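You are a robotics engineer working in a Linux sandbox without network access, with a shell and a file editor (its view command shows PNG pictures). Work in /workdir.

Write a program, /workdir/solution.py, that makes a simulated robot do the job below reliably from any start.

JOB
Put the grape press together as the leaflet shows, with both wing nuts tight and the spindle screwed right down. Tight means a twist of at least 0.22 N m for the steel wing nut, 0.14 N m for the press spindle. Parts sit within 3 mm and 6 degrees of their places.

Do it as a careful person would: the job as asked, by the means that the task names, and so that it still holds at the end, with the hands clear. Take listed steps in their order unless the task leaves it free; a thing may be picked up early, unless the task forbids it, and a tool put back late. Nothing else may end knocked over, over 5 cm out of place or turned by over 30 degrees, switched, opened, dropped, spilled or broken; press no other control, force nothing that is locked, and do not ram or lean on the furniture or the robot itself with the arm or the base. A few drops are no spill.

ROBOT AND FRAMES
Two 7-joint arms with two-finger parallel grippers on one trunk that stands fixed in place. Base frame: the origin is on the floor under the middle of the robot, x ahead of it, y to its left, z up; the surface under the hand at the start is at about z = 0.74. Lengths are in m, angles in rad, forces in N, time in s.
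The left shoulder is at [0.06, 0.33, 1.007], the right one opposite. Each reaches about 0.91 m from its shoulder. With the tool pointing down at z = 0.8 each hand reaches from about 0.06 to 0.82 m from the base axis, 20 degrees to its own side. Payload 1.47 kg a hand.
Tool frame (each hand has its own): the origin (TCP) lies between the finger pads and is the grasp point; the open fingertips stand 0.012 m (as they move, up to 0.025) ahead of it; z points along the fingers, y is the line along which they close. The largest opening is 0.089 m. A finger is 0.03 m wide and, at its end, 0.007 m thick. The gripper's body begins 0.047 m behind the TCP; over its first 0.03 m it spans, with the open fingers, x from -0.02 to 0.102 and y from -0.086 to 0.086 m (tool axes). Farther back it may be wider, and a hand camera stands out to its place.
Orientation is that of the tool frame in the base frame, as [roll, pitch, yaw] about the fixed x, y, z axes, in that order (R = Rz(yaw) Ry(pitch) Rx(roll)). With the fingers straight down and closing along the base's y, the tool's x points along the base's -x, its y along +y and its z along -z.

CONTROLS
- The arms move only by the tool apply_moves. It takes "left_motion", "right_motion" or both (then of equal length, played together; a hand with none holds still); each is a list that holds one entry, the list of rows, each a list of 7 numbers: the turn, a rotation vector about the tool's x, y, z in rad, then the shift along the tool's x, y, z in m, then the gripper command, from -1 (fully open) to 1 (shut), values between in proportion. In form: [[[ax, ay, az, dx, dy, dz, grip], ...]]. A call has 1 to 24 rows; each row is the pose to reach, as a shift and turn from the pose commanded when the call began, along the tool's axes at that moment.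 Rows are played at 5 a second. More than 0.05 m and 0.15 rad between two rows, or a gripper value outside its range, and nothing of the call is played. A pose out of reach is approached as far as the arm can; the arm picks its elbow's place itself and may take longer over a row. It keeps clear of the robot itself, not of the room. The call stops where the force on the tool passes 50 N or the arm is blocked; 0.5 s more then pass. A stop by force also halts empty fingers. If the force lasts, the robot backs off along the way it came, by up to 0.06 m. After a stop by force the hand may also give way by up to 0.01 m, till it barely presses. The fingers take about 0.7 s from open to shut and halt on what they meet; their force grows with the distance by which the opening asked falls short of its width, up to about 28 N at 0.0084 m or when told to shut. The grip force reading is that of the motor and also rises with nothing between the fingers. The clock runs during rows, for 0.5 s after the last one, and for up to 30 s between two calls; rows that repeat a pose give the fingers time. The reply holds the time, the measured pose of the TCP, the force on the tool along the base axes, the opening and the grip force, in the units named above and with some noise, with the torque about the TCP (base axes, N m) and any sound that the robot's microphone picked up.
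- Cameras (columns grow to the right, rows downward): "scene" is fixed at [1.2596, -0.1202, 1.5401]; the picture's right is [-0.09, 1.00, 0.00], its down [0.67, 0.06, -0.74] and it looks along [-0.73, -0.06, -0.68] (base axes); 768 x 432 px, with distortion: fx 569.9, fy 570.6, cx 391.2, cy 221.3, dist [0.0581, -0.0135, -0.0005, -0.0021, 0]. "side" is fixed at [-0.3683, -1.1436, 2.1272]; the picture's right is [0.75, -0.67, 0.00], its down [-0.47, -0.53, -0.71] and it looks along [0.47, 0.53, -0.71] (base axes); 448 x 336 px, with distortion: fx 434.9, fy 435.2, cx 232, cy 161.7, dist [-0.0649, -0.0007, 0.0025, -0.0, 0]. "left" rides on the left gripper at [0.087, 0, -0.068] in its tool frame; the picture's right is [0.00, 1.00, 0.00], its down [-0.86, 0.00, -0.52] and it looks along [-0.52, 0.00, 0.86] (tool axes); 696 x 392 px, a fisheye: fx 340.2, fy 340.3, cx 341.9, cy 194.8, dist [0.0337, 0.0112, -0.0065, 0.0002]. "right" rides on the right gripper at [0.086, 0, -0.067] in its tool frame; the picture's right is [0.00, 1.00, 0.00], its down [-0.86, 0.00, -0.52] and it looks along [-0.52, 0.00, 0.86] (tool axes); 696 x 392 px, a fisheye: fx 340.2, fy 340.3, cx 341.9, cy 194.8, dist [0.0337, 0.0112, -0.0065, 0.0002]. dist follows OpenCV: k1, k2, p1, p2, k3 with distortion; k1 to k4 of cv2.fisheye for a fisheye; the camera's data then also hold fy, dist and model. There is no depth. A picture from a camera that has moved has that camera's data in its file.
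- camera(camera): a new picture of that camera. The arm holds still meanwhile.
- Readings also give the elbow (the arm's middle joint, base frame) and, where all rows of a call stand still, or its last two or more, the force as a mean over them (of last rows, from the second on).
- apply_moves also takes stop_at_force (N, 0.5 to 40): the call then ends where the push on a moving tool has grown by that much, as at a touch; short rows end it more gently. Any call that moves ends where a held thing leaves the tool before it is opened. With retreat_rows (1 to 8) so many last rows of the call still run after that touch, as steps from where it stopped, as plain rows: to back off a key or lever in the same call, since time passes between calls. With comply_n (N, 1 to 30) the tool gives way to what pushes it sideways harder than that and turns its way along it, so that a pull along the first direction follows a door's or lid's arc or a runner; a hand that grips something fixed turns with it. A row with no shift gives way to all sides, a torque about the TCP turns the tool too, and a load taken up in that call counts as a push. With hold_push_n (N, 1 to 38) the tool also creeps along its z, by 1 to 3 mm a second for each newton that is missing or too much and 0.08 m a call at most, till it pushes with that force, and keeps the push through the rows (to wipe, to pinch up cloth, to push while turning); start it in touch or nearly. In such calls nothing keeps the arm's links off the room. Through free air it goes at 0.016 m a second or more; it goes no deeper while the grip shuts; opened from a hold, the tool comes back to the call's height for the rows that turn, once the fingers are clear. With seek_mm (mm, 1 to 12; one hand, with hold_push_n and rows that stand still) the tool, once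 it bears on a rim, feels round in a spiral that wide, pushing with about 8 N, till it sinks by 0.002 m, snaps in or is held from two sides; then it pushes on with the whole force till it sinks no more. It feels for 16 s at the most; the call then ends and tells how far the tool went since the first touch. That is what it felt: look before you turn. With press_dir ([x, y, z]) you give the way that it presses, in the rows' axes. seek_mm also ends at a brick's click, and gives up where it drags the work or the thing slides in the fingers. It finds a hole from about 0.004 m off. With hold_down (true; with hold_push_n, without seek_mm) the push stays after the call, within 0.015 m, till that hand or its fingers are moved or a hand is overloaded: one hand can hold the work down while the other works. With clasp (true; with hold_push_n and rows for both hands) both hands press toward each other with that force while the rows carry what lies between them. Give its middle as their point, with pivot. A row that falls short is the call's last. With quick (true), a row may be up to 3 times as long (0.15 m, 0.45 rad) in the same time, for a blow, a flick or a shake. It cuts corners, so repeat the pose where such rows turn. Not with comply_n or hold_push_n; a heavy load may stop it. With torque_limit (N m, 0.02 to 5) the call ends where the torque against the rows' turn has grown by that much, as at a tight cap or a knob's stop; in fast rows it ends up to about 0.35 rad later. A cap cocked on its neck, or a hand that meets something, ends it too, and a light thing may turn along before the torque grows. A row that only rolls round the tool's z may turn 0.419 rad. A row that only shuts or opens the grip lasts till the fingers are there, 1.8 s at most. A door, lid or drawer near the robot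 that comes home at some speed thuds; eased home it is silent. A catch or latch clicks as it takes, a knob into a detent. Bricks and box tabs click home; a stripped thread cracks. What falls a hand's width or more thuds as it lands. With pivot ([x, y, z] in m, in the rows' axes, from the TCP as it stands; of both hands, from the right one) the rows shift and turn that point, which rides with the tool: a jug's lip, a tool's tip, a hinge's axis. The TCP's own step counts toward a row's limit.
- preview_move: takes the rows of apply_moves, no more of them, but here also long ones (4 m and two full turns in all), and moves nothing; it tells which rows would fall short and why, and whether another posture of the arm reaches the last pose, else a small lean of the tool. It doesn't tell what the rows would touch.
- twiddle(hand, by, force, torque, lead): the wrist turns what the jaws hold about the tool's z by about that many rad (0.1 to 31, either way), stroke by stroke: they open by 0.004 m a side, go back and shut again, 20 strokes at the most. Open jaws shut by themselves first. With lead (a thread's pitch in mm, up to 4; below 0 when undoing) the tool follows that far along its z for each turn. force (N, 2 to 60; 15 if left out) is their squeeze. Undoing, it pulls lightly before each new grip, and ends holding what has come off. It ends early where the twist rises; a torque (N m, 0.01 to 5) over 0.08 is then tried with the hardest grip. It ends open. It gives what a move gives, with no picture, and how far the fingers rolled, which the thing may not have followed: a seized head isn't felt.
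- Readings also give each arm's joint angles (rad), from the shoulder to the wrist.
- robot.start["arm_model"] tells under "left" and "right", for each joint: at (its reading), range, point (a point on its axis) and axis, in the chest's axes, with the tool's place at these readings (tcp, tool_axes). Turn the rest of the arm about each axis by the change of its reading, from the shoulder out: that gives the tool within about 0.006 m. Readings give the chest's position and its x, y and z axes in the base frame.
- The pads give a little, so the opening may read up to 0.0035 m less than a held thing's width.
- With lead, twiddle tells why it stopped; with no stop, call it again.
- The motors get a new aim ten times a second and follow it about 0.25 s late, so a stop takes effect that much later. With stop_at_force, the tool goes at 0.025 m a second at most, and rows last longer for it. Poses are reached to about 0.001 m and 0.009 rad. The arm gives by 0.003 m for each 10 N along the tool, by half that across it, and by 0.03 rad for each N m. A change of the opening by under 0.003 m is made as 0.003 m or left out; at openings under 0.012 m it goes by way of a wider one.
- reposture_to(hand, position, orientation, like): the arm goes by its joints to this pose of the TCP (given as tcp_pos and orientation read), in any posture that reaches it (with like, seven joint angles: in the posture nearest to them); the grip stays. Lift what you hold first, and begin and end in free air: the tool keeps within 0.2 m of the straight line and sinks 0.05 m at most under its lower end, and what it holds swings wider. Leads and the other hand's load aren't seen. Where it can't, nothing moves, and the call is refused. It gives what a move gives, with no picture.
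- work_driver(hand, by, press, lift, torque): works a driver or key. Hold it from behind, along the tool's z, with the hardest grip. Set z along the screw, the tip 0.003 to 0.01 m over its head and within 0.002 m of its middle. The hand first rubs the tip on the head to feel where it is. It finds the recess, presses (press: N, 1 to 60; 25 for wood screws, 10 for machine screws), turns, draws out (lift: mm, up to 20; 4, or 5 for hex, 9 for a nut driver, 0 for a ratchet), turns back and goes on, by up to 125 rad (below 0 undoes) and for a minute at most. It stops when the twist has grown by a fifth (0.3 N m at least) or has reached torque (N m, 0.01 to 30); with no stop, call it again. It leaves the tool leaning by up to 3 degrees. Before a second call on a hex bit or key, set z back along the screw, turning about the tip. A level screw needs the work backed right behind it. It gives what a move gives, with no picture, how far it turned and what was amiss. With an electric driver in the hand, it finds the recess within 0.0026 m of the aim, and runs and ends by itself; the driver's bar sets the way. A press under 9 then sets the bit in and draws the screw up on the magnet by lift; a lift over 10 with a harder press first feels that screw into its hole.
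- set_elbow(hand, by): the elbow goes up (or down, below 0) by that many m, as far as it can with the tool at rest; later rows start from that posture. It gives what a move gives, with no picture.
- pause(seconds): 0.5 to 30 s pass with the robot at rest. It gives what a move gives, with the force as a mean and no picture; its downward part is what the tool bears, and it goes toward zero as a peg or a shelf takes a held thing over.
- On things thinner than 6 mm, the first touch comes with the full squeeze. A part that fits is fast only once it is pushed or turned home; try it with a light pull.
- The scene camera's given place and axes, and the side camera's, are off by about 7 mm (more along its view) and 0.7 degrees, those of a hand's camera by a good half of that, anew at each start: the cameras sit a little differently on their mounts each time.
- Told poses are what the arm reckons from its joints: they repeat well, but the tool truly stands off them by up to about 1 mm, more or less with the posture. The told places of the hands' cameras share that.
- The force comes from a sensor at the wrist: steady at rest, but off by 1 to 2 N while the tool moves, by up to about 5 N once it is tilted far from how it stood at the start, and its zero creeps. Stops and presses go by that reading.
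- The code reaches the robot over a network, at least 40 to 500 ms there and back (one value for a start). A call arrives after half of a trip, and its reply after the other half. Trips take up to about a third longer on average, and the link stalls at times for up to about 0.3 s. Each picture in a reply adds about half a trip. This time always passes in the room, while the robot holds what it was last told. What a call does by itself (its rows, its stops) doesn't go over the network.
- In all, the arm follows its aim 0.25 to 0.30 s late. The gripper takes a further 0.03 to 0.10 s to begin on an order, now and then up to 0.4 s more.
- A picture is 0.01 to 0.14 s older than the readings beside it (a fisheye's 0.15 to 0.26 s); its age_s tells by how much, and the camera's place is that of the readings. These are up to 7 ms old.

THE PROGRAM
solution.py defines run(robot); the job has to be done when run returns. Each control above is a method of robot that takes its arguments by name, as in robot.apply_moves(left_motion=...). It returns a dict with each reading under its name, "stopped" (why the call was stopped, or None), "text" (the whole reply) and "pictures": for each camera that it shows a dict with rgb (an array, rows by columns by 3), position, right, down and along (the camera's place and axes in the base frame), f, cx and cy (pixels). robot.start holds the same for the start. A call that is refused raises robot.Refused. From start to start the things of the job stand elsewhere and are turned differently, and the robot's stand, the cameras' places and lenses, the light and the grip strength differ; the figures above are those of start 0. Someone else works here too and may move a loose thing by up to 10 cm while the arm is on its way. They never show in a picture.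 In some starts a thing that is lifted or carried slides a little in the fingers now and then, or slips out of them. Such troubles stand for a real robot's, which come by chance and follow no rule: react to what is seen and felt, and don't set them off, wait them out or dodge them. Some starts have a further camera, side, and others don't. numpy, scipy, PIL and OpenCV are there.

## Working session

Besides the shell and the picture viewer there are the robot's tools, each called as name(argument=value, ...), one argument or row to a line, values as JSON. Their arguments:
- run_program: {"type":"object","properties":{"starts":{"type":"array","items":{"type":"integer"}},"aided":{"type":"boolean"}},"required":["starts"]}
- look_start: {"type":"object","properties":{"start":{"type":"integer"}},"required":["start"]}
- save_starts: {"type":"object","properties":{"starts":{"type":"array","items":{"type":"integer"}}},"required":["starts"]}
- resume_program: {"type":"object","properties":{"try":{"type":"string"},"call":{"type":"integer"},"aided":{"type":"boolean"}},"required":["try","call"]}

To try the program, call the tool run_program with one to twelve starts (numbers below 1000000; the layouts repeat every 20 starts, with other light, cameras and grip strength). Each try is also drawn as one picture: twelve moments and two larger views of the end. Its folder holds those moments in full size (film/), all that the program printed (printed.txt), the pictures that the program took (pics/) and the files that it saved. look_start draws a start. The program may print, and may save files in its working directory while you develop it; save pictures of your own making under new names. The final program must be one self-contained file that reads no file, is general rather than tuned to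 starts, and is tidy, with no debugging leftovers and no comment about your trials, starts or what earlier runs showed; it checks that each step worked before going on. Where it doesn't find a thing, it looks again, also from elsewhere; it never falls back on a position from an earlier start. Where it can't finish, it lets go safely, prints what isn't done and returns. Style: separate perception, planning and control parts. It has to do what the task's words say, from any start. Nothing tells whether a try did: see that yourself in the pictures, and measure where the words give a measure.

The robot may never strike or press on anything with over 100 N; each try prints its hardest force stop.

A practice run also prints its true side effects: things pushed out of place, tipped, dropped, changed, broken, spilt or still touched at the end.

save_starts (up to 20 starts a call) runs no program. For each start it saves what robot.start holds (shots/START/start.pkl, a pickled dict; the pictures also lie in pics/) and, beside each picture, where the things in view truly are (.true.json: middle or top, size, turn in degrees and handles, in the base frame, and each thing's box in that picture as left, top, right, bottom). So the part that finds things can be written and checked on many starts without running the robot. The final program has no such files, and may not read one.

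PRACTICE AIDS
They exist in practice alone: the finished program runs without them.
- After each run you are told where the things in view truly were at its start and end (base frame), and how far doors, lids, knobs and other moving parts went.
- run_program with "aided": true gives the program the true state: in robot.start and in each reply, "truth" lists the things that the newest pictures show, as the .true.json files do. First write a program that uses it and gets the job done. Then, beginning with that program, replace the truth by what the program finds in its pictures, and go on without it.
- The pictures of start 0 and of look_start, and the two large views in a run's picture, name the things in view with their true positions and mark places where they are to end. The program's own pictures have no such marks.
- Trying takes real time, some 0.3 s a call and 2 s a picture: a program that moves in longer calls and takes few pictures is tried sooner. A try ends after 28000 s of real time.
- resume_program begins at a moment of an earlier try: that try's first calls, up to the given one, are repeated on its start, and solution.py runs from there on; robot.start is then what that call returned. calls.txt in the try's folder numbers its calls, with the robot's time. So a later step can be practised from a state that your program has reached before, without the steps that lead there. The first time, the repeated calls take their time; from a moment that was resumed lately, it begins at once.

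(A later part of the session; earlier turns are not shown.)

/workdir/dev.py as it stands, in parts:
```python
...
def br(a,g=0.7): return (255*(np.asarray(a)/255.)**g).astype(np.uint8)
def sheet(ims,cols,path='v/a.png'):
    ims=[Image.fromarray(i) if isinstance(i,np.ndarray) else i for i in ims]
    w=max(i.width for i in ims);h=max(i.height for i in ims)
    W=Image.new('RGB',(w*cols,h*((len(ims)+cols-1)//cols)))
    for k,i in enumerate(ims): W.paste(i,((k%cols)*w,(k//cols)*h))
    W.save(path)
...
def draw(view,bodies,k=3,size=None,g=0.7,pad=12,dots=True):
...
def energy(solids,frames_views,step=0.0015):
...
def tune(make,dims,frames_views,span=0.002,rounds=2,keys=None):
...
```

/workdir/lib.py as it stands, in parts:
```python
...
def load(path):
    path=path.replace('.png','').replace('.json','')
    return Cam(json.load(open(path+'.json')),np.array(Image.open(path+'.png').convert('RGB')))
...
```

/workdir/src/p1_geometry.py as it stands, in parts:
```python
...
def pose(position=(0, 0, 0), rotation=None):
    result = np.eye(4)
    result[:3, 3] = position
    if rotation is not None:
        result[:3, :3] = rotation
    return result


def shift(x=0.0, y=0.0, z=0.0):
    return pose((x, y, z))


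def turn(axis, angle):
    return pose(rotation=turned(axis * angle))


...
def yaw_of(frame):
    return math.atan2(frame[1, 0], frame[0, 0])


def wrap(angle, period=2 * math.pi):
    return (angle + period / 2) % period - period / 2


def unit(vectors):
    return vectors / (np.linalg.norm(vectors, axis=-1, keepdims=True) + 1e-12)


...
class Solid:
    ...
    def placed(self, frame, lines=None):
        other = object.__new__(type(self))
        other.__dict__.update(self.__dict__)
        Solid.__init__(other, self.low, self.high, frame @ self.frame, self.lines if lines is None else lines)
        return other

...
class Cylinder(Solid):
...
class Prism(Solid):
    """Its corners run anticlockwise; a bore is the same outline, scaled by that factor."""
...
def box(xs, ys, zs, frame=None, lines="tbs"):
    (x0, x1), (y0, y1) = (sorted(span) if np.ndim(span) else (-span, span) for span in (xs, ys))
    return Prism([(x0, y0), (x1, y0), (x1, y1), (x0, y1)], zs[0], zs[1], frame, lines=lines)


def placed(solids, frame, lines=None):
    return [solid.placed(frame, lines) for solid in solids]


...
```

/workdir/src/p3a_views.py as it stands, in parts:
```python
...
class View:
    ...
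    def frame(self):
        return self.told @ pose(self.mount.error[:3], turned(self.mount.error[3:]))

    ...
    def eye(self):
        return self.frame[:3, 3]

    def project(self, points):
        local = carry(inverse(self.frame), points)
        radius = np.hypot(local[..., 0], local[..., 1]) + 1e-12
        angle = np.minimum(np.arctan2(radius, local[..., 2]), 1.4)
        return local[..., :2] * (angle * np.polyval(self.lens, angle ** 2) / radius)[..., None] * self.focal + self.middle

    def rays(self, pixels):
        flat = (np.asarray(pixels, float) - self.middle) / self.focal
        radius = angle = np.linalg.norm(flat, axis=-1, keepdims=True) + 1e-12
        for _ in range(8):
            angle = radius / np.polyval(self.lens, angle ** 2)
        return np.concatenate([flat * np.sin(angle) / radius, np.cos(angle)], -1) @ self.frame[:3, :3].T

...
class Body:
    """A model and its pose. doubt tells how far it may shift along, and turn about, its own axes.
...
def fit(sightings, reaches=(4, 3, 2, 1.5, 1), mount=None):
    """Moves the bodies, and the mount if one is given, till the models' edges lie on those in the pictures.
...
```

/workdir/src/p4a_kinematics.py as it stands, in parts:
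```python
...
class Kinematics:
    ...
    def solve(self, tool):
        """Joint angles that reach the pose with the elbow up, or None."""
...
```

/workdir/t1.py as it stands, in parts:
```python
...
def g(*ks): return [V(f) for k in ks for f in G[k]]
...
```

View /workdir/start0/pics/000_scene.png

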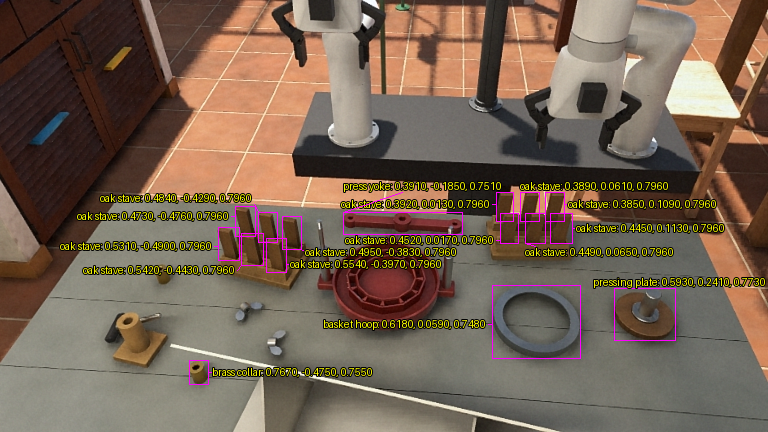

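```bash
cd /workdir && cat t2.py t3.py t4.py; ls v runs runs/007_start1 runs/007_start1/pics shots/0 shots/0/pics; cat v/g5.json | head -c 1500; cat shots/0/pics/000_scene.true.json | head -c 1500
```

```text
from t1 import *
vs=g('base','post')+g('rack')[:2]
F=shift(0.5738,-0.2001,0.74)@turn(Z,0.0255)
def side(v,F,org,w,z0,z1,res=0.0002,up=Z):
    "rectify on the vertical plane through org that faces the camera"
    o=carry(F,org); e=unit(np.cross(up,v.eye-o))
    u,z=np.meshgrid(np.arange(-w/2,w/2,res),np.arange(z1,z0,-res))
    im=Image.fromarray(br(cv2.remap(v.rgb,*np.moveaxis(v.project(o+u[...,None]*e+z[...,None]*up).astype(np.float32),-1,0),cv2.INTER_CUBIC))); d=ImageDraw.Draw(im)
    for k in range(int(np.ceil(z0/0.005)),int(z1/0.005)+1):
        y=(z1-k*0.005)/res; d.line((0,y,8,y),fill=(255,255,0)); d.text((10,y-5),str(k*5),fill=(255,255,0))
        for j in range(-20,21): d.point((w/2/res+j*0.005/res,y),fill=(0,255,255))
    return im
if __name__=='__main__':
    ims=[side(vs[i],F,(0,-0.106,0),0.03,0.10,0.18,0.00015) for i in (0,1,3,8,9,10,12)]
    L=g('hoop'); ims+=[side(L[3],F,(0,0.106,0),0.03,0.10,0.18,0.00015)]
    sheet(ims,8)
from t2 import *
def plan(vs,F,z,w,h,res=0.0002):
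    u,v=np.meshgrid(np.arange(-w/2,w/2,res),np.arange(-h/2,h/2,res)); P=carry(F,np.stack([u,-v,z+0*u],-1))
    a=np.mean([cv2.remap(c.rgb,*np.moveaxis(c.project(P).astype(np.float32),-1,0),cv2.INTER_CUBIC) for c in vs],0)
    im=Image.fromarray(br(a)); d=ImageDraw.Draw(im)
    for i in range(-30,31):
        for j in range(-30,31):
            x,y=(w/2+i*0.01)/res,(h/2+j*0.01)/res; d.rectangle((x-.5,y-.5,x+.5,y+.5),fill=(0,255,255) if i%5 or j%5 else (255,255,0))
    return im
if __name__=='__main__':
    P=g('plate');H=g('hoop');R=g('rack');S=g('spindle');N=g('nuts')
    F=shift(0.593,0.241,0.74); FR=shift(0.5132,-0.4363,0.74)@turn(Z,math.radians(-103))
    ims=[side(P[3],F,(0,0,0),0.1,-0.02,0.08),plan(R[:2],FR,0.035,0.17,0.12,0.0003),plan(R[:2]+g('post')[:2],FR,0.012,0.17,0.12,0.0003)]
    ims+=[plan(S[1:2]+S[3:],shift(0.695,-0.6,0.74)@turn(Z,1.35),0.014,0.12,0.1),plan(S[1:]+N[:2],shift(0.725,-0.585,0.74),0.075,0.1,0.1),plan(S[1:]+N[:2],shift(0.725,-0.585,0.74),0.010,0.1,0.1)]
    sheet(ims,3)
from dev import *
d=pickle.load(open('shots/0/start.pkl','rb'))
chest=pose(d['chest position'],np.array(d['chest axes']).T)
for h in ('left','right'):
    K=Kinematics(d['arm_model'][h],chest); s=1 if h=='left' else -1
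    print(h,K.forward(np.array([0.496,-0.058,0.045,1.997,0.002,1.204,-2.602]))[0][:3])
    for p,hd,l in (((0.45,0.093,1.005),0,0),((0.6,0.33,0.85),math.pi,0),((0.76,0.33,0.85),math.pi,0),((0.78,0.33,0.85),math.pi,0),((0.785,0.33,0.85),math.pi,0),((0.3,0.33,0.78),1.5,0),((0.55,0.2,0.78),0.3,0.9),((0.55,0.2,0.78),1.5,0.9),((0.5,0.2,0.78),3,0.9),((0.55,0.2,0.95),3,-0.6),((0.2,0.33,0.78),3,0)):
        t=time.time(); q=K.solve(facing((p[0],p[1]*s,p[2]),hd*s,l)); print(p,hd,l,q,round(time.time()-t,4))
print(K.forward(np.array([2.124, -1.527, -0.934, 2.079, -1.176, 2.089, -1.96]))[0][:3])
runs:
002_start3
003_start0
004_start0
005_start0
006_start0
007_start1
007_start8

runs/007_start1:
calls.txt
film
film.png
log.pkl
pics
printed.txt
solution.py

runs/007_start1/pics:
000_left.json
000_left.png
000_right.json
000_right.png
000_scene.json
000_scene.png
000_side.json
000_side.png
006_left.json
006_left.png
008_left.json
008_left.png
010_left.json
010_left.png
013_left.json
013_left.png
016_left.json
016_left.png
018_left.json
018_left.png
020_left.json
020_left.png
023_left.json
023_left.png
027_right.json
027_right.png
029_right.json
029_right.png
032_right.json
032_right.png
034_right.json
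034_right.png
037_right.json
037_right.png
039_right.json
039_right.png
041_right.json
041_right.png
044_right.json
044_right.png

shots/0:
pics
start.pkl

shots/0/pics:
000_left.json
000_left.png
000_left.true.json
000_right.json
000_right.png
000_right.true.json
000_scene.json
000_scene.png
000_scene.true.json
000_side.json
000_side.png
000_side.true.json

v:
a.png
b.png
c.png
cal0.json
g5.json
leaf.png
scenes_a.png
scenes_b.png
{"leaf": ["runs/005_start0/pics/008_right.png", "runs/005_start0/pics/010_right.png", "runs/005_start0/pics/013_right.png", "runs/005_start0/pics/015_right.png", "runs/005_start0/pics/023_right.png", "runs/005_start0/pics/025_right.png", "runs/005_start0/pics/028_right.png", "runs/005_start0/pics/030_right.png", "runs/005_start0/pics/032_right.png", "runs/005_start0/pics/035_right.png", "runs/005_start0/pics/037_right.png"], "base": ["runs/005_start0/pics/044_right.png", "runs/005_start0/pics/048_right.png", "runs/005_start0/pics/053_right.png", "runs/005_start0/pics/058_right.png", "runs/005_start0/pics/063_right.png", "runs/005_start0/pics/067_right.png", "runs/005_start0/pics/072_right.png", "runs/005_start0/pics/077_right.png"], "post": ["runs/005_start0/pics/082_right.png", "runs/005_start0/pics/087_right.png", "runs/005_start0/pics/092_right.png", "runs/005_start0/pics/097_right.png"], "yoke": ["runs/005_start0/pics/101_right.png", "runs/005_start0/pics/106_right.png", "runs/005_start0/pics/111_right.png", "runs/005_start0/pics/116_right.png"], "rack": ["runs/005_start0/pics/120_right.png", "runs/005_start0/pics/125_right.png", "runs/005_start0/pics/130_right.png", "runs/005_start0/pics/134_right.png"], "nuts": ["runs/005_start0/pics/139_right.png", "runs/005_start0/pics/144_right.png", "runs/005_start0/pics/148_right.png", "runs/005_start0/pics/152_right.png"],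 "spindle": ["runs/005_start0/pics/157_right.png", "runs/005_start0/pics/161_right.png", "runs/005_start0/pics{"time_s": 0.0, "things": [{"name": "oak stave", "centre": [0.385, 0.109, 0.796], "size": [0.024, 0.01, 0.085], "yaw": -86.0, "tilt": 0, "foot_top_z": [0.754, 0.839], "box": [545, 192, 564, 221]}, {"name": "oak stave", "centre": [0.389, 0.061, 0.796], "size": [0.024, 0.01, 0.085], "yaw": -86.0, "tilt": 0, "foot_top_z": [0.754, 0.839], "box": [520, 192, 539, 221]}, {"name": "oak stave", "centre": [0.392, 0.013, 0.796], "size": [0.024, 0.01, 0.085], "yaw": -86.0, "tilt": 0, "foot_top_z": [0.754, 0.839], "box": [496, 192, 513, 221]}, {"name": "oak stave", "centre": [0.445, 0.113, 0.796], "size": [0.024, 0.01, 0.085], "yaw": -86.0, "tilt": 0, "foot_top_z": [0.754, 0.839], "box": [550, 213, 572, 243]}, {"name": "oak stave", "centre": [0.449, 0.065, 0.796], "size": [0.024, 0.01, 0.085], "yaw": -86.0, "tilt": 0, "foot_top_z": [0.754, 0.839], "box": [525, 213, 545, 243]}, {"name": "oak stave", "centre": [0.452, 0.017, 0.796], "size": [0.024, 0.01, 0.085], "yaw": -86.0, "tilt": 0, "foot_top_z": [0.754, 0.839], "box": [500, 213, 518, 243]}, {"name": "oak stave", "centre": [0.495, -0.383, 0.796], "size": [0.024, 0.01, 0.085], "yaw": -103.0, "tilt": 0, "foot_top_z": [0.754, 0.839], "box": [282, 216, 301, 249]}, {"name": "oak stave", "centre": [0.484, -0.429, 0.796], "size": [0.024, 0.01, 0.085], "yaw": -103.0, "tilt": 0, "foot_top_z": [0.754, 0.839], "box": [258, 212, 277, 242]}, {"name": "oak stave", "centre": [0.473, -0.476, 0.796], "size": [0.024, 0.01, 0.085], "yaw": -103.0, "tilt": 
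```

```bash
cd /workdir && cat > t5.py <<'EOF'
from t1 import *
def crop(v,p,r=45,size=400):
    c=v.project(np.array(p)); lo=(c-r).astype(int)
    return Image.fromarray(br(v.rgb)).crop((*lo,*(lo+2*r))).resize((size,size),Image.BICUBIC)
if __name__=='__main__':
    N=g('nuts');S=g('spindle')
    ims=[crop(v,(0.68,-0.385,0.748),70) for v in N]+[crop(v,(0.70,-0.6,0.75),90) for v in S]
    sheet(ims,4)
EOF
python3 t5.py
```

```text
(no output)
```

View /workdir/v/a.png

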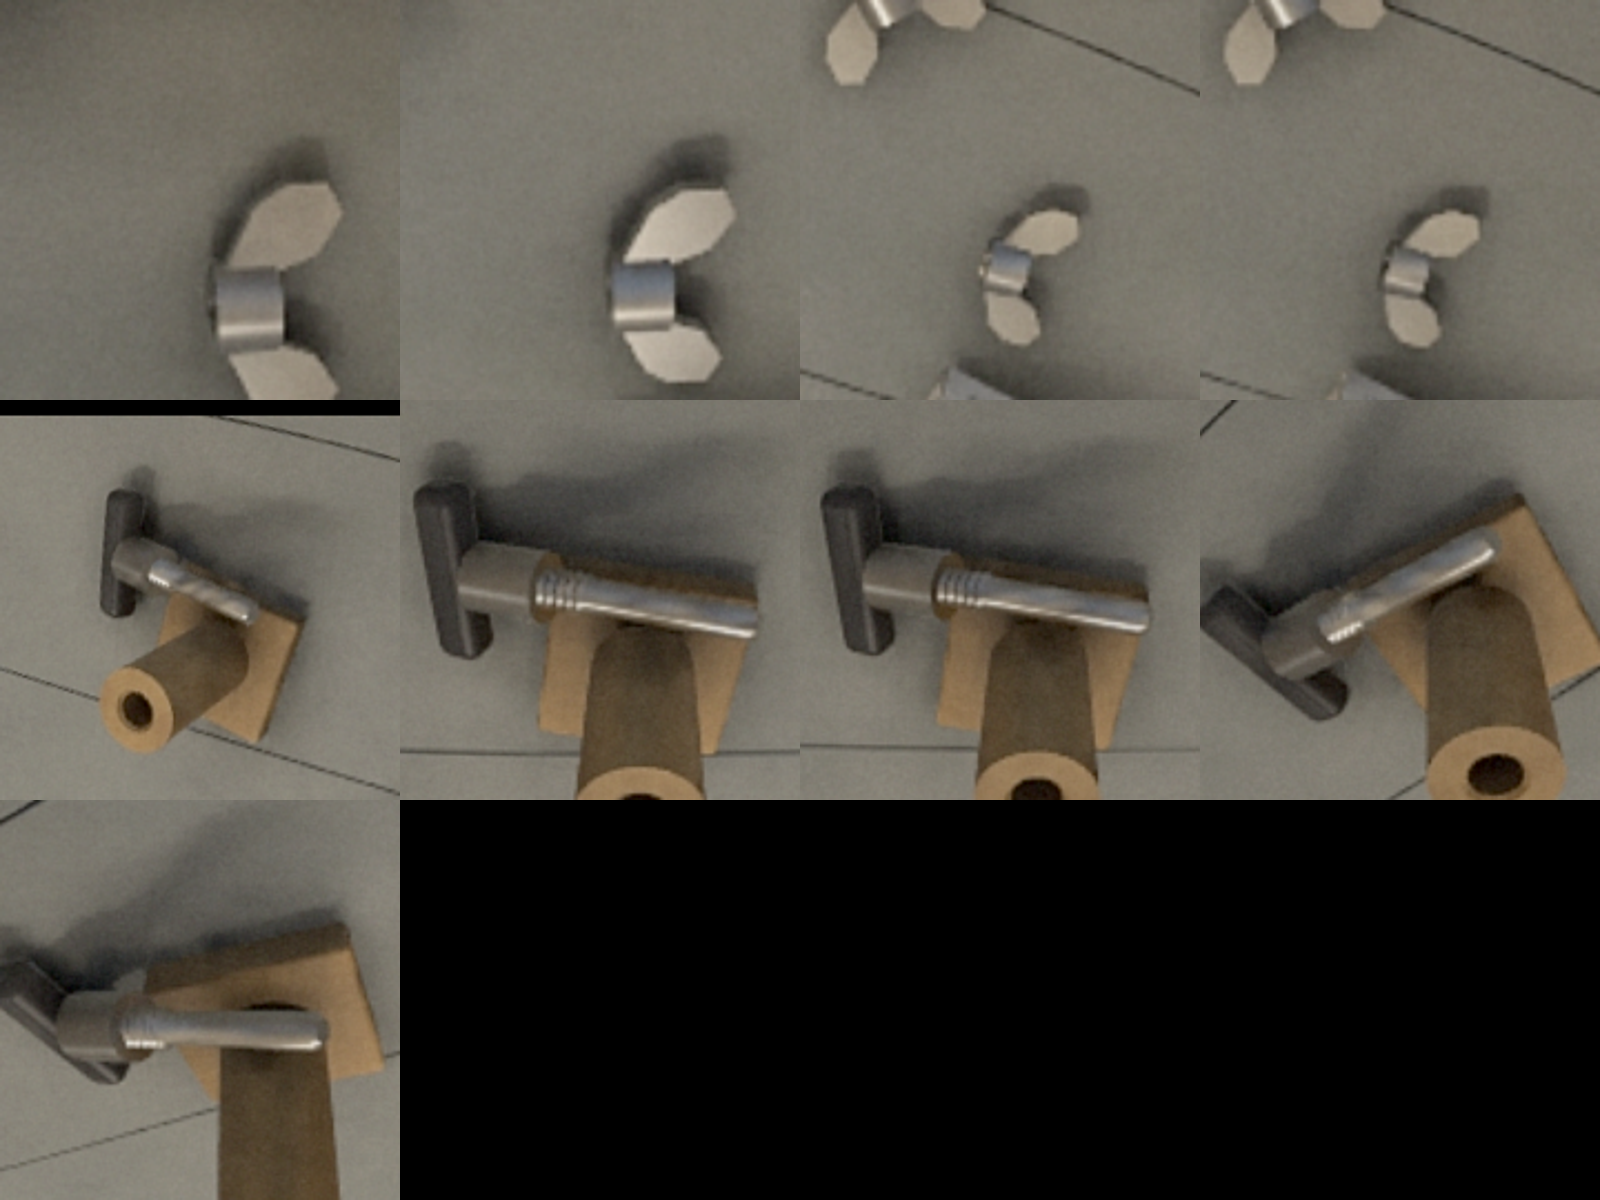

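```bash
cd /workdir && cat > t6.py <<'EOF'
from t5 import *
def tri(obs):
    A=np.zeros((3,3));b=np.zeros(3)
    for v,p in obs:
        d=v.rays(p);M_=np.eye(3)-np.outer(d,d);A+=M_;b+=M_@v.eye
    x=np.linalg.solve(A,b); return x,[round(float(np.linalg.norm(v.project(x)-p)),1) for v,p in obs]
def uncrop(v,p,r,xy,size=400):
    lo=(v.project(np.array(p))-r).astype(int); return v,lo+(np.array(xy)%size)*2*r/size-0.5
if __name__=='__main__':
    N=g('nuts');S=g('spindle'); c=(0.70,-0.6,0.75)
    u=lambda i,xy: uncrop(S[i],c,90,xy)
    print('tip',tri([u(0,(252,612)),u(2,(1148,618)),u(3,(1495,545)),u(4,(326,1030))]))
    print('neck',tri([u(0,(155,572)),u(1,(542,588)),u(2,(945,588)),u(3,(1328,628)),u(4,(130,1027))]))
    print('h1',tri([u(0,(125,494)),u(1,(443,490)),u(2,(847,492)),u(3,(1212,597))]))
    print('h2',tri([u(0,(117,610)),u(1,(466,648)),u(2,(870,645)),u(3,(1333,703)),u(4,(110,1072))]))
    ims=[crop(v,(0.68,-0.385,0.748),170,500) for v in N]; sheet(ims,4)
EOF
python3 t6.py
```

```text
tip (array([ 0.6862, -0.5594,  0.786 ]), [1.2, 1.3, 2.1, 1.9])
neck (array([ 0.6879, -0.6158,  0.7633]), [1.1, 0.6, 1.0, 0.9, 1.6])
h1 (array([ 0.6629, -0.6439,  0.7504]), [0.9, 1.3, 0.8, 2.5])
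h2 (array([ 0.7141, -0.6425,  0.7514]), [0.4, 1.3, 0.4, 1.9, 1.2])
```

```bash
cd /workdir && cat > t7.py <<'EOF'
from t6 import *
N=g('nuts');S=g('spindle')
def spindle(r,zn,rn,zh,ht,hl,hw):
    return [Cylinder(r,0.001,zn,lines='bs'),Cylinder(rn,zn,zh,lines='bs'),box(hl,hw,(zh,ht))]
DS=dict(r=0.0055,zn=0.061,rn=0.0105,zh=0.082,ht=0.096,hl=0.028,hw=0.006)
tip=np.array([0.6862,-0.5594,0.786]);neck=np.array([0.6879,-0.6158,0.7633]);x=np.array([0.7141,-0.6425,0.7514])-[0.6629,-0.6439,0.7504]
z=unit(neck-tip);x=unit(x-z*(x@z));F=pose(tip,np.c_[x,np.cross(z,x),z])
stand=placed([Cylinder(.016,0.01,.075)],shift(0.725,-0.585,0.74))
b=Body(spindle(**DS),F,(.005,)*3+(.1,)*3,screens=stand)
vs=S+N[:2]
for k in range(3):
    fit([(b,v) for v in vs],(3,2,1.5,1)); DS=tune(spindle,DS,[(b.frame,v) for v in vs],span=0.002 if k==0 else 0.001); b.solids=spindle(**DS); print(DS,b.support)
print(b.frame.round(4).tolist())
sheet([draw(v,[b],size=500) for v in vs[:6]],3)
EOF
python3 t7.py
```

```text
{'r': 0.00542, 'zn': 0.05833, 'rn': 0.01012, 'zh': 0.08394, 'ht': 0.09594, 'hl': 0.02623, 'hw': 0.00613} 0.6128417037507946
{'r': 0.00415, 'zn': 0.05833, 'rn': 0.01013, 'zh': 0.08399, 'ht': 0.0959, 'hl': 0.02622, 'hw': 0.00624} 0.7690789473684211
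{'r': 0.00438, 'zn': 0.05842, 'rn': 0.0101, 'zh': 0.08423, 'ht': 0.09598, 'hl': 0.02597, 'hw': 0.00622} 0.7934926958831341
[[0.9994, 0.0098, 0.0332, 0.6861], [0.0344, -0.3891, -0.9206, -0.5602], [0.0039, 0.9212, -0.3892, 0.7852], [0.0, 0.0, 0.0, 1.0]]
```

View /workdir/v/a.png

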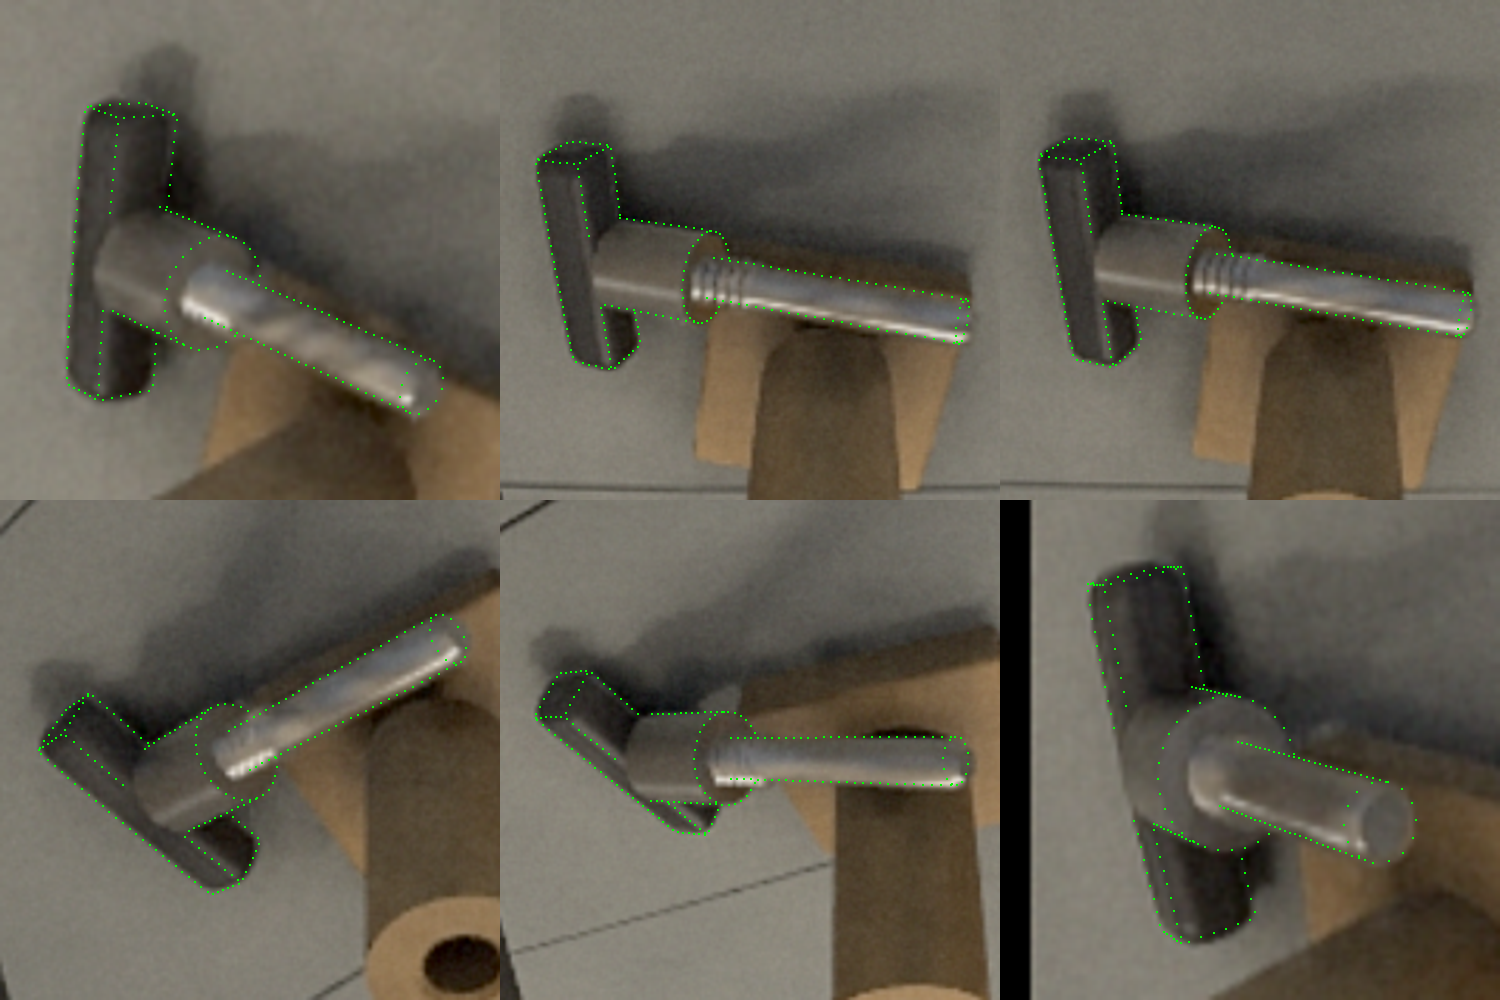

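```bash
cd /workdir && cat > t8.py <<'EOF'
from t6 import *
N=g('nuts')
ims=[crop(v,(0.68,-0.385,0.748),170,500) for v in N]+[crop(v,(0.68,-0.385,0.748),170,500) for v in g('post')[:2]+g('rack')[:2]]; sheet(ims,4)
EOF
python3 t8.py
```

```text
(no output)
```

View /workdir/v/a.png

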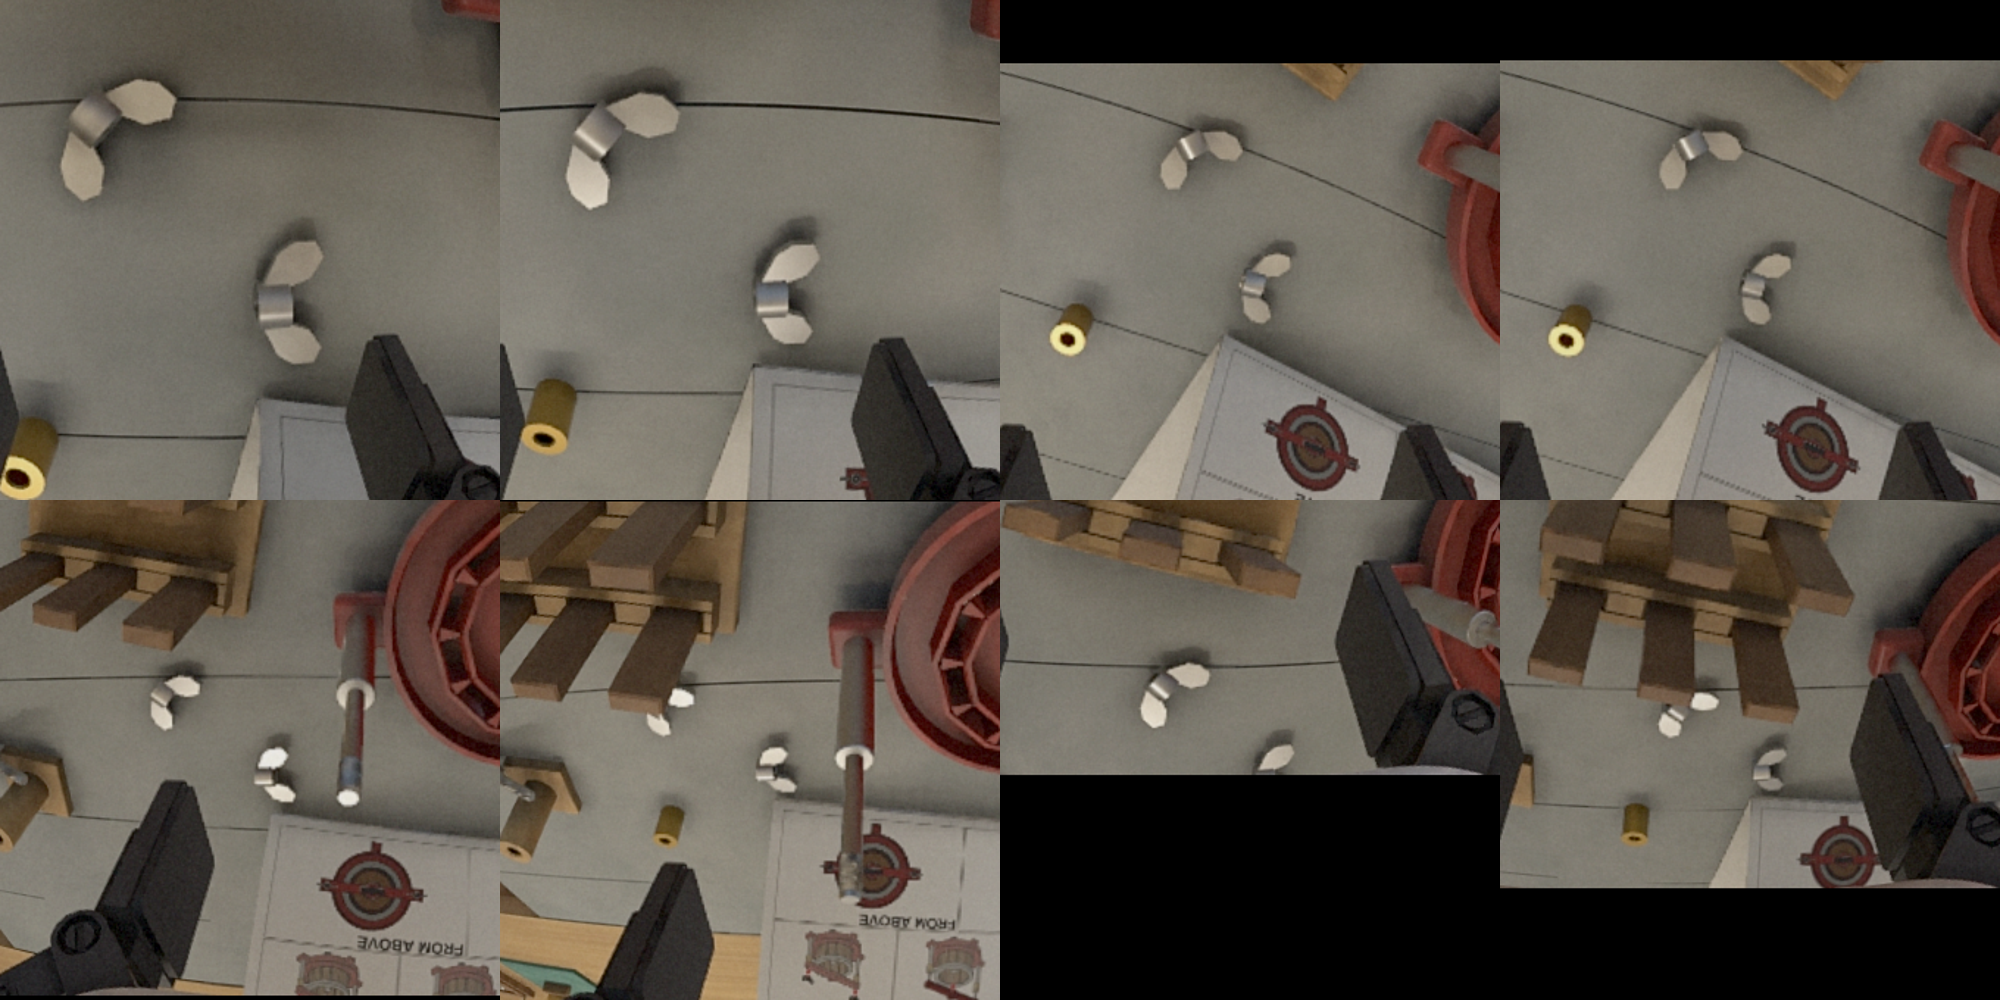

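```bash
cd /workdir && cat > t8.py <<'EOF'
from t6 import *
from t3 import plan
N=g('nuts'); c=(0.68,-0.385,0.748)
u=lambda i,xy: uncrop(N[i],c,170,xy,500)
def nut(r,h,t,**w):
    pts=[(w['x%d'%i],w['z%d'%i]) for i in range(len(w)//2)]
    return [Cylinder(r,0,h,bore=0.0038,lines='tbs')]+[Prism(pts,-t,t,turn(Z,a)@turn(X,math.pi/2),lines='tb') for a in (0,math.pi)]
W=[(7,2),(15,2.5),(22,9),(24.5,16),(22.5,22.5),(17,24),(12,21),(7,12)]
DN=dict(r=0.0082,h=0.013,t=0.002); 
for i,(x,z) in enumerate(W): DN['x%d'%i]=x/1000; DN['z%d'%i]=z/1000
bodies=[]
for boss,w1,w2 in (([(93,118),(599,131),(1193,146),(1692,146)],[(176,103),(679,118),(1242,151),(1741,151)],[(86,199),(591,208),(1172,189),(1671,189)]),([(276,304),(772,300),(1254,286),(1753,286)],[(321,248),(817,250),(1290,260),(1790,260)],[(319,355),(810,335),(1270,317),(1769,317)])):
    p=[tri([u(i,xy) for i,xy in enumerate(q)]) for q in (boss,w1,w2)]; print(p)
    p=[q[0] for q in p]; p[0][2]=0.748
    x=unit(p[1]-p[2]); z=(p[1]+p[2])/2-p[0]; z[2]=0; z=unit(z-x*(x@z))
    bodies.append(Body(nut(**DN),pose(p[0]-z*0.0065,np.c_[x,np.cross(z,x),z]),(.003,)*3+(.15,)*3,step=0.001))
vs=N
for k in range(3):
    fit([(b,v) for v in vs for b in bodies],(3,2,1.5,1)); DN=tune(nut,DN,[(b.frame,v) for v in vs for b in bodies],span=0.0015 if k==0 else 0.0007,rounds=1)
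    for b in bodies: b.solids=nut(**DN)
    print(DN,[b.support for b in bodies])
for b in bodies: print(b.frame.round(4).tolist())
sheet([draw(v,[b],size=400,pad=5) for b in bodies for v in vs],4)
EOF
python3 t8.py
```

```text
[(array([ 0.6323, -0.4401,  0.7522]), [1.2, 1.4, 0.6, 0.5]), (array([ 0.6268, -0.4129,  0.7502]), [1.5, 2.3, 1.0, 1.2]), (array([ 0.6594, -0.4432,  0.7552]), [0.9, 1.9, 0.7, 0.3])]
[(array([ 0.6993, -0.3759,  0.7536]), [1.7, 0.4, 0.9, 0.6]), (array([ 0.6768, -0.3608,  0.7524]), [2.3, 0.5, 0.5, 1.2]), (array([ 0.7164, -0.3583,  0.7552]), [3.7, 0.4, 0.8, 1.4])]
{'r': 0.0076, 'h': 0.01266, 't': 0.00122, 'x0': 0.00654, 'z0': 0.00184, 'x1': 0.0135, 'z1': 0.00322, 'x2': 0.02226, 'z2': 0.00898, 'x3': 0.02473, 'z3': 0.01526, 'x4': 0.02303, 'z4': 0.02225, 'x5': 0.01816, 'z5': 0.02428, 'x6': 0.01162, 'z6': 0.02071, 'x7': 0.00701, 'z7': 0.01187} [0.7704081632653061, 0.6812227074235808]
{'r': 0.00744, 'h': 0.01255, 't': 0.00125, 'x0': 0.00664, 'z0': 0.00134, 'x1': 0.0128, 'z1': 0.00312, 'x2': 0.02211, 'z2': 0.00874, 'x3': 0.02468, 'z3': 0.01515, 'x4': 0.0231, 'z4': 0.02204, 'x5': 0.01832, 'z5': 0.02449, 'x6': 0.01143, 'z6': 0.02059, 'x7': 0.00695, 'z7': 0.01192} [0.8813559322033898, 0.6945373467112598]
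{'r': 0.00743, 'h': 0.01244, 't': 0.00116, 'x0': 0.00656, 'z0': 0.00077, 'x1': 0.01272, 'z1': 0.00327, 'x2': 0.02194, 'z2': 0.0085, 'x3': 0.02472, 'z3': 0.01514, 'x4': 0.0231, 'z4': 0.02196, 'x5': 0.01816, 'z5': 0.02453, 'x6': 0.01148, 'z6': 0.02058, 'x7': 0.0068, 'z7': 0.01193} [0.9052890528905289, 0.6720183486238532]
[[-0.73, -0.0974, 0.6765, 0.629], [0.6834, -0.0919, 0.7242, -0.4444], [-0.0084, 0.991, 0.1336, 0.7477], [0.0, 0.0, 0.0, 1.0]]
[[-0.9682, -0.2388, -0.074, 0.7012], [-0.0834, 0.0297, 0.9961, -0.3821], [-0.2357, 0.9706, -0.0487, 0.747], [0.0, 0.0, 0.0, 1.0]]
```

View /workdir/v/a.png

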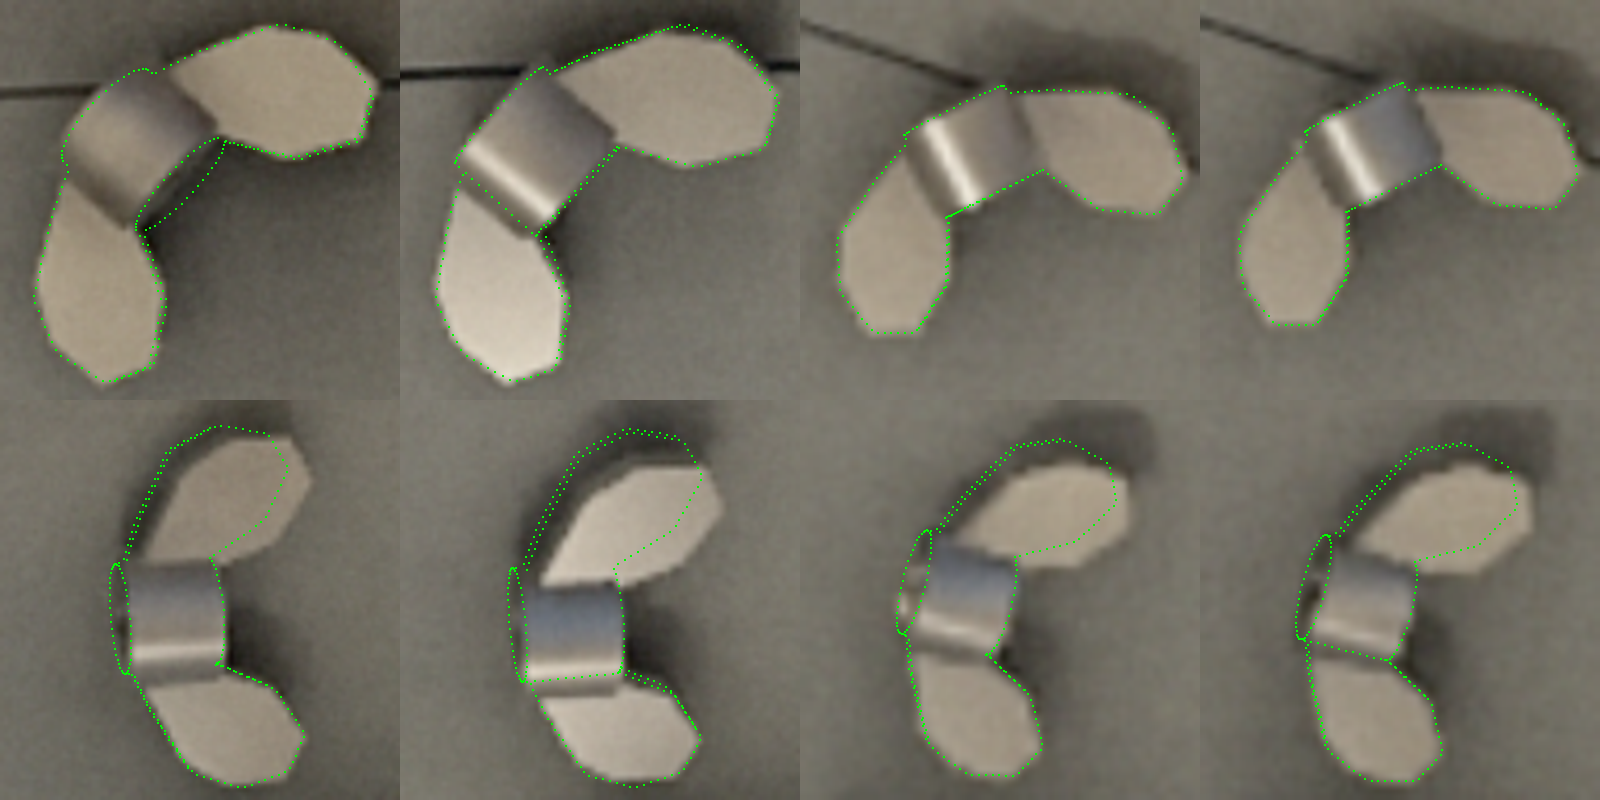

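```bash
cd /workdir && cat > t8.py <<'EOF'
from t6 import *
N=g('nuts')
def nut(r,h,t,**w):
    pts=[(w['x%d'%i],w['z%d'%i]) for i in range(len(w)//2)]
    return [Cylinder(r,0,h,bore=0.0038,lines='tbs')]+[Prism(pts,-t,t,turn(Z,a)@turn(X,math.pi/2),lines='b' if a==0 else 't') for a in (0,math.pi)]
W=[(6.6,1),(12.7,3.2),(22,8.5),(24.7,15.1),(23.1,22),(18.2,24.5),(11.5,20.6),(6.8,12)]
for t in (0.0015,0.002,0.0025,0.003,0.0035,0.004):
  DN=dict(r=0.0075,h=0.0125,t=t); 
  for i,(x,z) in enumerate(W): DN['x%d'%i]=x/1000; DN['z%d'%i]=z/1000
  bodies=[Body(nut(**DN),shift(x,y,0.7475)@turn(Z,a)@turn(X,math.pi/2),(.003,.0005,.003,.01,.1,.01),step=0.001) for x,y,a in ((0.629,-0.4444,math.atan2(0.6834,-0.73)),(0.6985,-0.3817,math.atan2(0.05,-1)))]
  for k in range(2):
    fit([(b,v) for v in N for b in bodies],(3,2,1.5,1)); DN=tune(nut,DN,[(b.frame,v) for v in N for b in bodies],span=0.0007,rounds=1,keys=[k for k in DN if k!='t'])
    for b in bodies: b.solids=nut(**DN)
  print(t,energy(nut(**DN),[(b.frame,v) for v in N for b in bodies]),[round(b.support,2) for b in bodies],[b.frame[2].round(4) for b in bodies],np.array(list(DN.values()))*1000)
  if t==0.003: sheet([draw(v,[b],size=400,pad=5) for b in bodies for v in N],4); print([(b.frame[:3,3],yaw_of(b.frame)) for b in bodies])
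EOF
python3 t8.py
```

```text
0.0015 0.49135816 [0.9, 0.84] [array([0.0008, 0.9993, 0.0386, 0.7484]), array([0.0052, 0.999 , 0.0449, 0.7483])] [ 7.08 12.02  1.5   6.15  1.5  12.55  3.3  21.55  8.31 24.79 14.63 24.06 21.67 18.   24.6  11.21 20.67  6.66 11.92]
0.002 0.48832878 [0.89, 0.85] [array([0.0015, 0.9994, 0.0342, 0.748 ]), array([0.0063, 0.9993, 0.0376, 0.748 ])] [ 7.26 12.08  2.    6.16  1.52 12.56  3.35 21.49  8.27 24.78 14.59 24.14 21.69 17.98 24.58 11.21 20.69  6.68 11.92]
0.0025 0.48486575 [0.88, 0.86] [array([-0.0002,  0.9995,  0.0307,  0.7477]), array([0.0071, 0.9997, 0.0226, 0.748 ])] [ 7.41 12.08  2.5   6.3   1.57 12.11  3.13 21.99  8.71 24.78 15.29 24.01 22.1  17.99 24.54 11.32 20.74  6.74 11.93]
0.003 0.49083653 [0.88, 0.9] [array([-0.0017,  0.9994,  0.0342,  0.7471]), array([0.0084, 0.9999, 0.0096, 0.7479])] [ 7.68 12.16  3.    6.31  1.57 12.1   3.14 21.98  8.71 24.81 15.29 23.94 22.1  17.98 24.58 11.18 20.69  6.7  11.92]
[(array([ 0.6289, -0.4446,  0.7471]), 2.3921357977573647), (array([ 0.7007, -0.3818,  0.7479]), -3.0774181907967333)]
0.0035 0.49160933 [0.91, 0.91] [array([-0.0024,  0.9993,  0.0375,  0.7464]), array([ 0.0111,  0.9999, -0.0015,  0.7479])] [ 7.79 12.45  3.5   6.3   0.91 12.05  3.18 22.    8.72 24.77 15.27 24.05 22.09 17.97 24.61 11.22 20.72  6.47 11.89]
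0.004 0.49038136 [0.88, 0.91] [array([-0.0032,  0.9995,  0.0309,  0.7462]), array([ 0.0081,  1.    , -0.0048,  0.7474])] [ 7.92 12.38  4.    6.12  0.9  12.1   3.15 22.    8.71 24.75 15.23 23.98 22.1  18.   24.56 11.33 20.72  6.7  12.03]
```

```bash
cd /workdir
cat > t9.py <<'EOF'
from dev import *
for s in range(20):
    T={}
    for f in glob.glob(f'shots/{s}/pics/*.true.json'):
        for t in json.load(open(f))['things']: T[(t['name'],tuple(t['centre']))]=t
    T=list(T.values()); d=lambda p,h: math.hypot(p[0]-.06,p[1]-h*.33)
    get=lambda n:[t for t in T if n in t['name']]
    y=get('yoke')[0]; a=math.radians(y['yaw']); a=wrap(a+math.pi/2,math.pi); b=np.array(y['centre'][:2])+0.18*np.array([1,0])
    st=sorted(get('stave'),key=lambda t:t['centre'][1])
    f=lambda p:'%.2f/%.2f'%(d(p,1),d(p,-1))
    print(s,'base',b.round(2),f(b),'yoke',f(y['centre']),'plate',f(get('plate')[0]['centre']),'hoop',f(get('hoop')[0]['centre']),'col',[f(t['centre']) for t in get('collar')],'Lrack by R',[round(d(t['centre'],-1),2) for t in st[6:]][::5],round(max(d(t['centre'],-1) for t in st),2),'Rrack min',round(min(d(t['centre'],-1) for t in st),2))
EOF
python3 t9.py
```

```text
0 base [ 0.57 -0.18] 0.73/0.53 yoke 0.61/0.36 plate 0.54/0.78 hoop 0.62/0.68 col ['1.07/0.72'] Lrack by R [0.48, 0.59] 0.59 Rrack min 0.44
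1 base [ 0.65 -0.02] 0.69/0.67 yoke 0.54/0.52 plate 0.65/0.93 hoop 0.70/0.81 col ['0.99/0.76'] Lrack by R [0.66, 0.77] 0.77 Rrack min 0.48
2 base [ 0.64 -0.24] 0.81/0.58 yoke 0.69/0.41 plate 0.49/0.72 hoop 0.69/0.74 col ['0.87/0.54'] Lrack by R [0.57, 0.58] 0.63 Rrack min 0.42
3 base [ 0.55 -0.2 ] 0.72/0.50 yoke 0.61/0.33 plate 0.45/0.70 hoop 0.63/0.76 col ['0.88/0.32'] Lrack by R [0.48, 0.59] 0.59 Rrack min 0.35
4 base [ 0.65 -0.17] 0.77/0.61 yoke 0.64/0.44 plate 0.45/0.74 hoop 0.77/0.91 col ['0.94/0.42'] Lrack by R [0.63, 0.7] 0.72 Rrack min 0.44
5 base [ 0.63 -0.08] 0.70/0.62 yoke 0.57/0.46 plate 0.80/0.97 hoop 0.61/0.81 col ['0.85/0.54'] Lrack by R [0.6, 0.71] 0.71 Rrack min 0.41
6 base [ 0.58 -0.02] 0.63/0.60 yoke 0.49/0.46 plate 0.70/0.97 hoop 0.57/0.75 col ['0.84/0.57'] Lrack by R [0.6, 0.71] 0.71 Rrack min 0.41
7 base [0.64 0.01] 0.66/0.68 yoke 0.51/0.53 plate 0.57/0.96 hoop 0.60/0.84 col ['1.01/0.75'] Lrack by R [0.69, 0.77] 0.78 Rrack min 0.4
8 base [ 0.46 -0.2 ] 0.66/0.42 yoke 0.57/0.26 plate 0.37/0.74 hoop 0.53/0.62 col ['0.85/0.42'] Lrack by R [0.49, 0.53] 0.57 Rrack min 0.3
9 base [ 0.48 -0.12] 0.62/0.47 yoke 0.52/0.32 plate 0.42/0.83 hoop 0.49/0.69 col ['0.78/0.47'] Lrack by R [0.48, 0.59] 0.59 Rrack min 0.26
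10 base [ 0.59 -0.11] 0.69/0.57 yoke 0.56/0.41 plate 0.65/0.88 hoop 0.61/0.70 col ['0.78/0.45'] Lrack by R [0.56, 0.6] 0.64 Rrack min 0.39
11 base [ 0.65 -0.21] 0.80/0.60 yoke 0.68/0.43 plate 0.53/0.75 hoop 0.70/0.71 col ['0.82/0.44'] Lrack by R [0.54, 0.64] 0.64 Rrack min 0.41
12 base [ 0.54 -0.02] 0.60/0.58 yoke 0.46/0.44 plate 0.46/0.84 hoop 0.54/0.74 col ['0.59/0.33'] Lrack by R [0.61, 0.72] 0.72 Rrack min 0.29
13 base [ 0.58 -0.04] 0.64/0.59 yoke 0.50/0.44 plate 0.49/0.86 hoop 0.57/0.75 col ['0.77/0.51'] Lrack by R [0.63, 0.7] 0.72 Rrack min 0.35
14 base [ 0.62 -0.22] 0.79/0.58 yoke 0.67/0.40 plate 0.45/0.69 hoop 0.75/0.86 col ['1.19/0.72'] Lrack by R [0.51, 0.61] 0.61 Rrack min 0.51
15 base [ 0.69 -0.1 ] 0.76/0.67 yoke 0.62/0.50 plate 0.74/1.03 hoop 0.68/0.79 col ['0.89/0.68'] Lrack by R [0.7, 0.73] 0.77 Rrack min 0.46
16 base [ 0.59 -0.16] 0.72/0.55 yoke 0.60/0.38 plate 0.47/0.77 hoop 0.72/0.89 col ['0.95/0.61'] Lrack by R [0.57, 0.68] 0.68 Rrack min 0.43
17 base [ 0.52 -0.13] 0.65/0.50 yoke 0.54/0.35 plate 0.42/0.83 hoop 0.52/0.70 col ['0.73/0.32'] Lrack by R [0.53, 0.6] 0.62 Rrack min 0.41
18 base [ 0.62 -0.01] 0.65/0.64 yoke 0.51/0.50 plate 0.61/1.00 hoop 0.63/0.85 col ['0.96/0.69'] Lrack by R [0.67, 0.74] 0.76 Rrack min 0.44
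19 base [ 0.58 -0.08] 0.66/0.58 yoke 0.53/0.42 plate 0.62/0.97 hoop 0.58/0.76 col ['0.77/0.71'] Lrack by R [0.63, 0.68] 0.71 Rrack min 0.44
```

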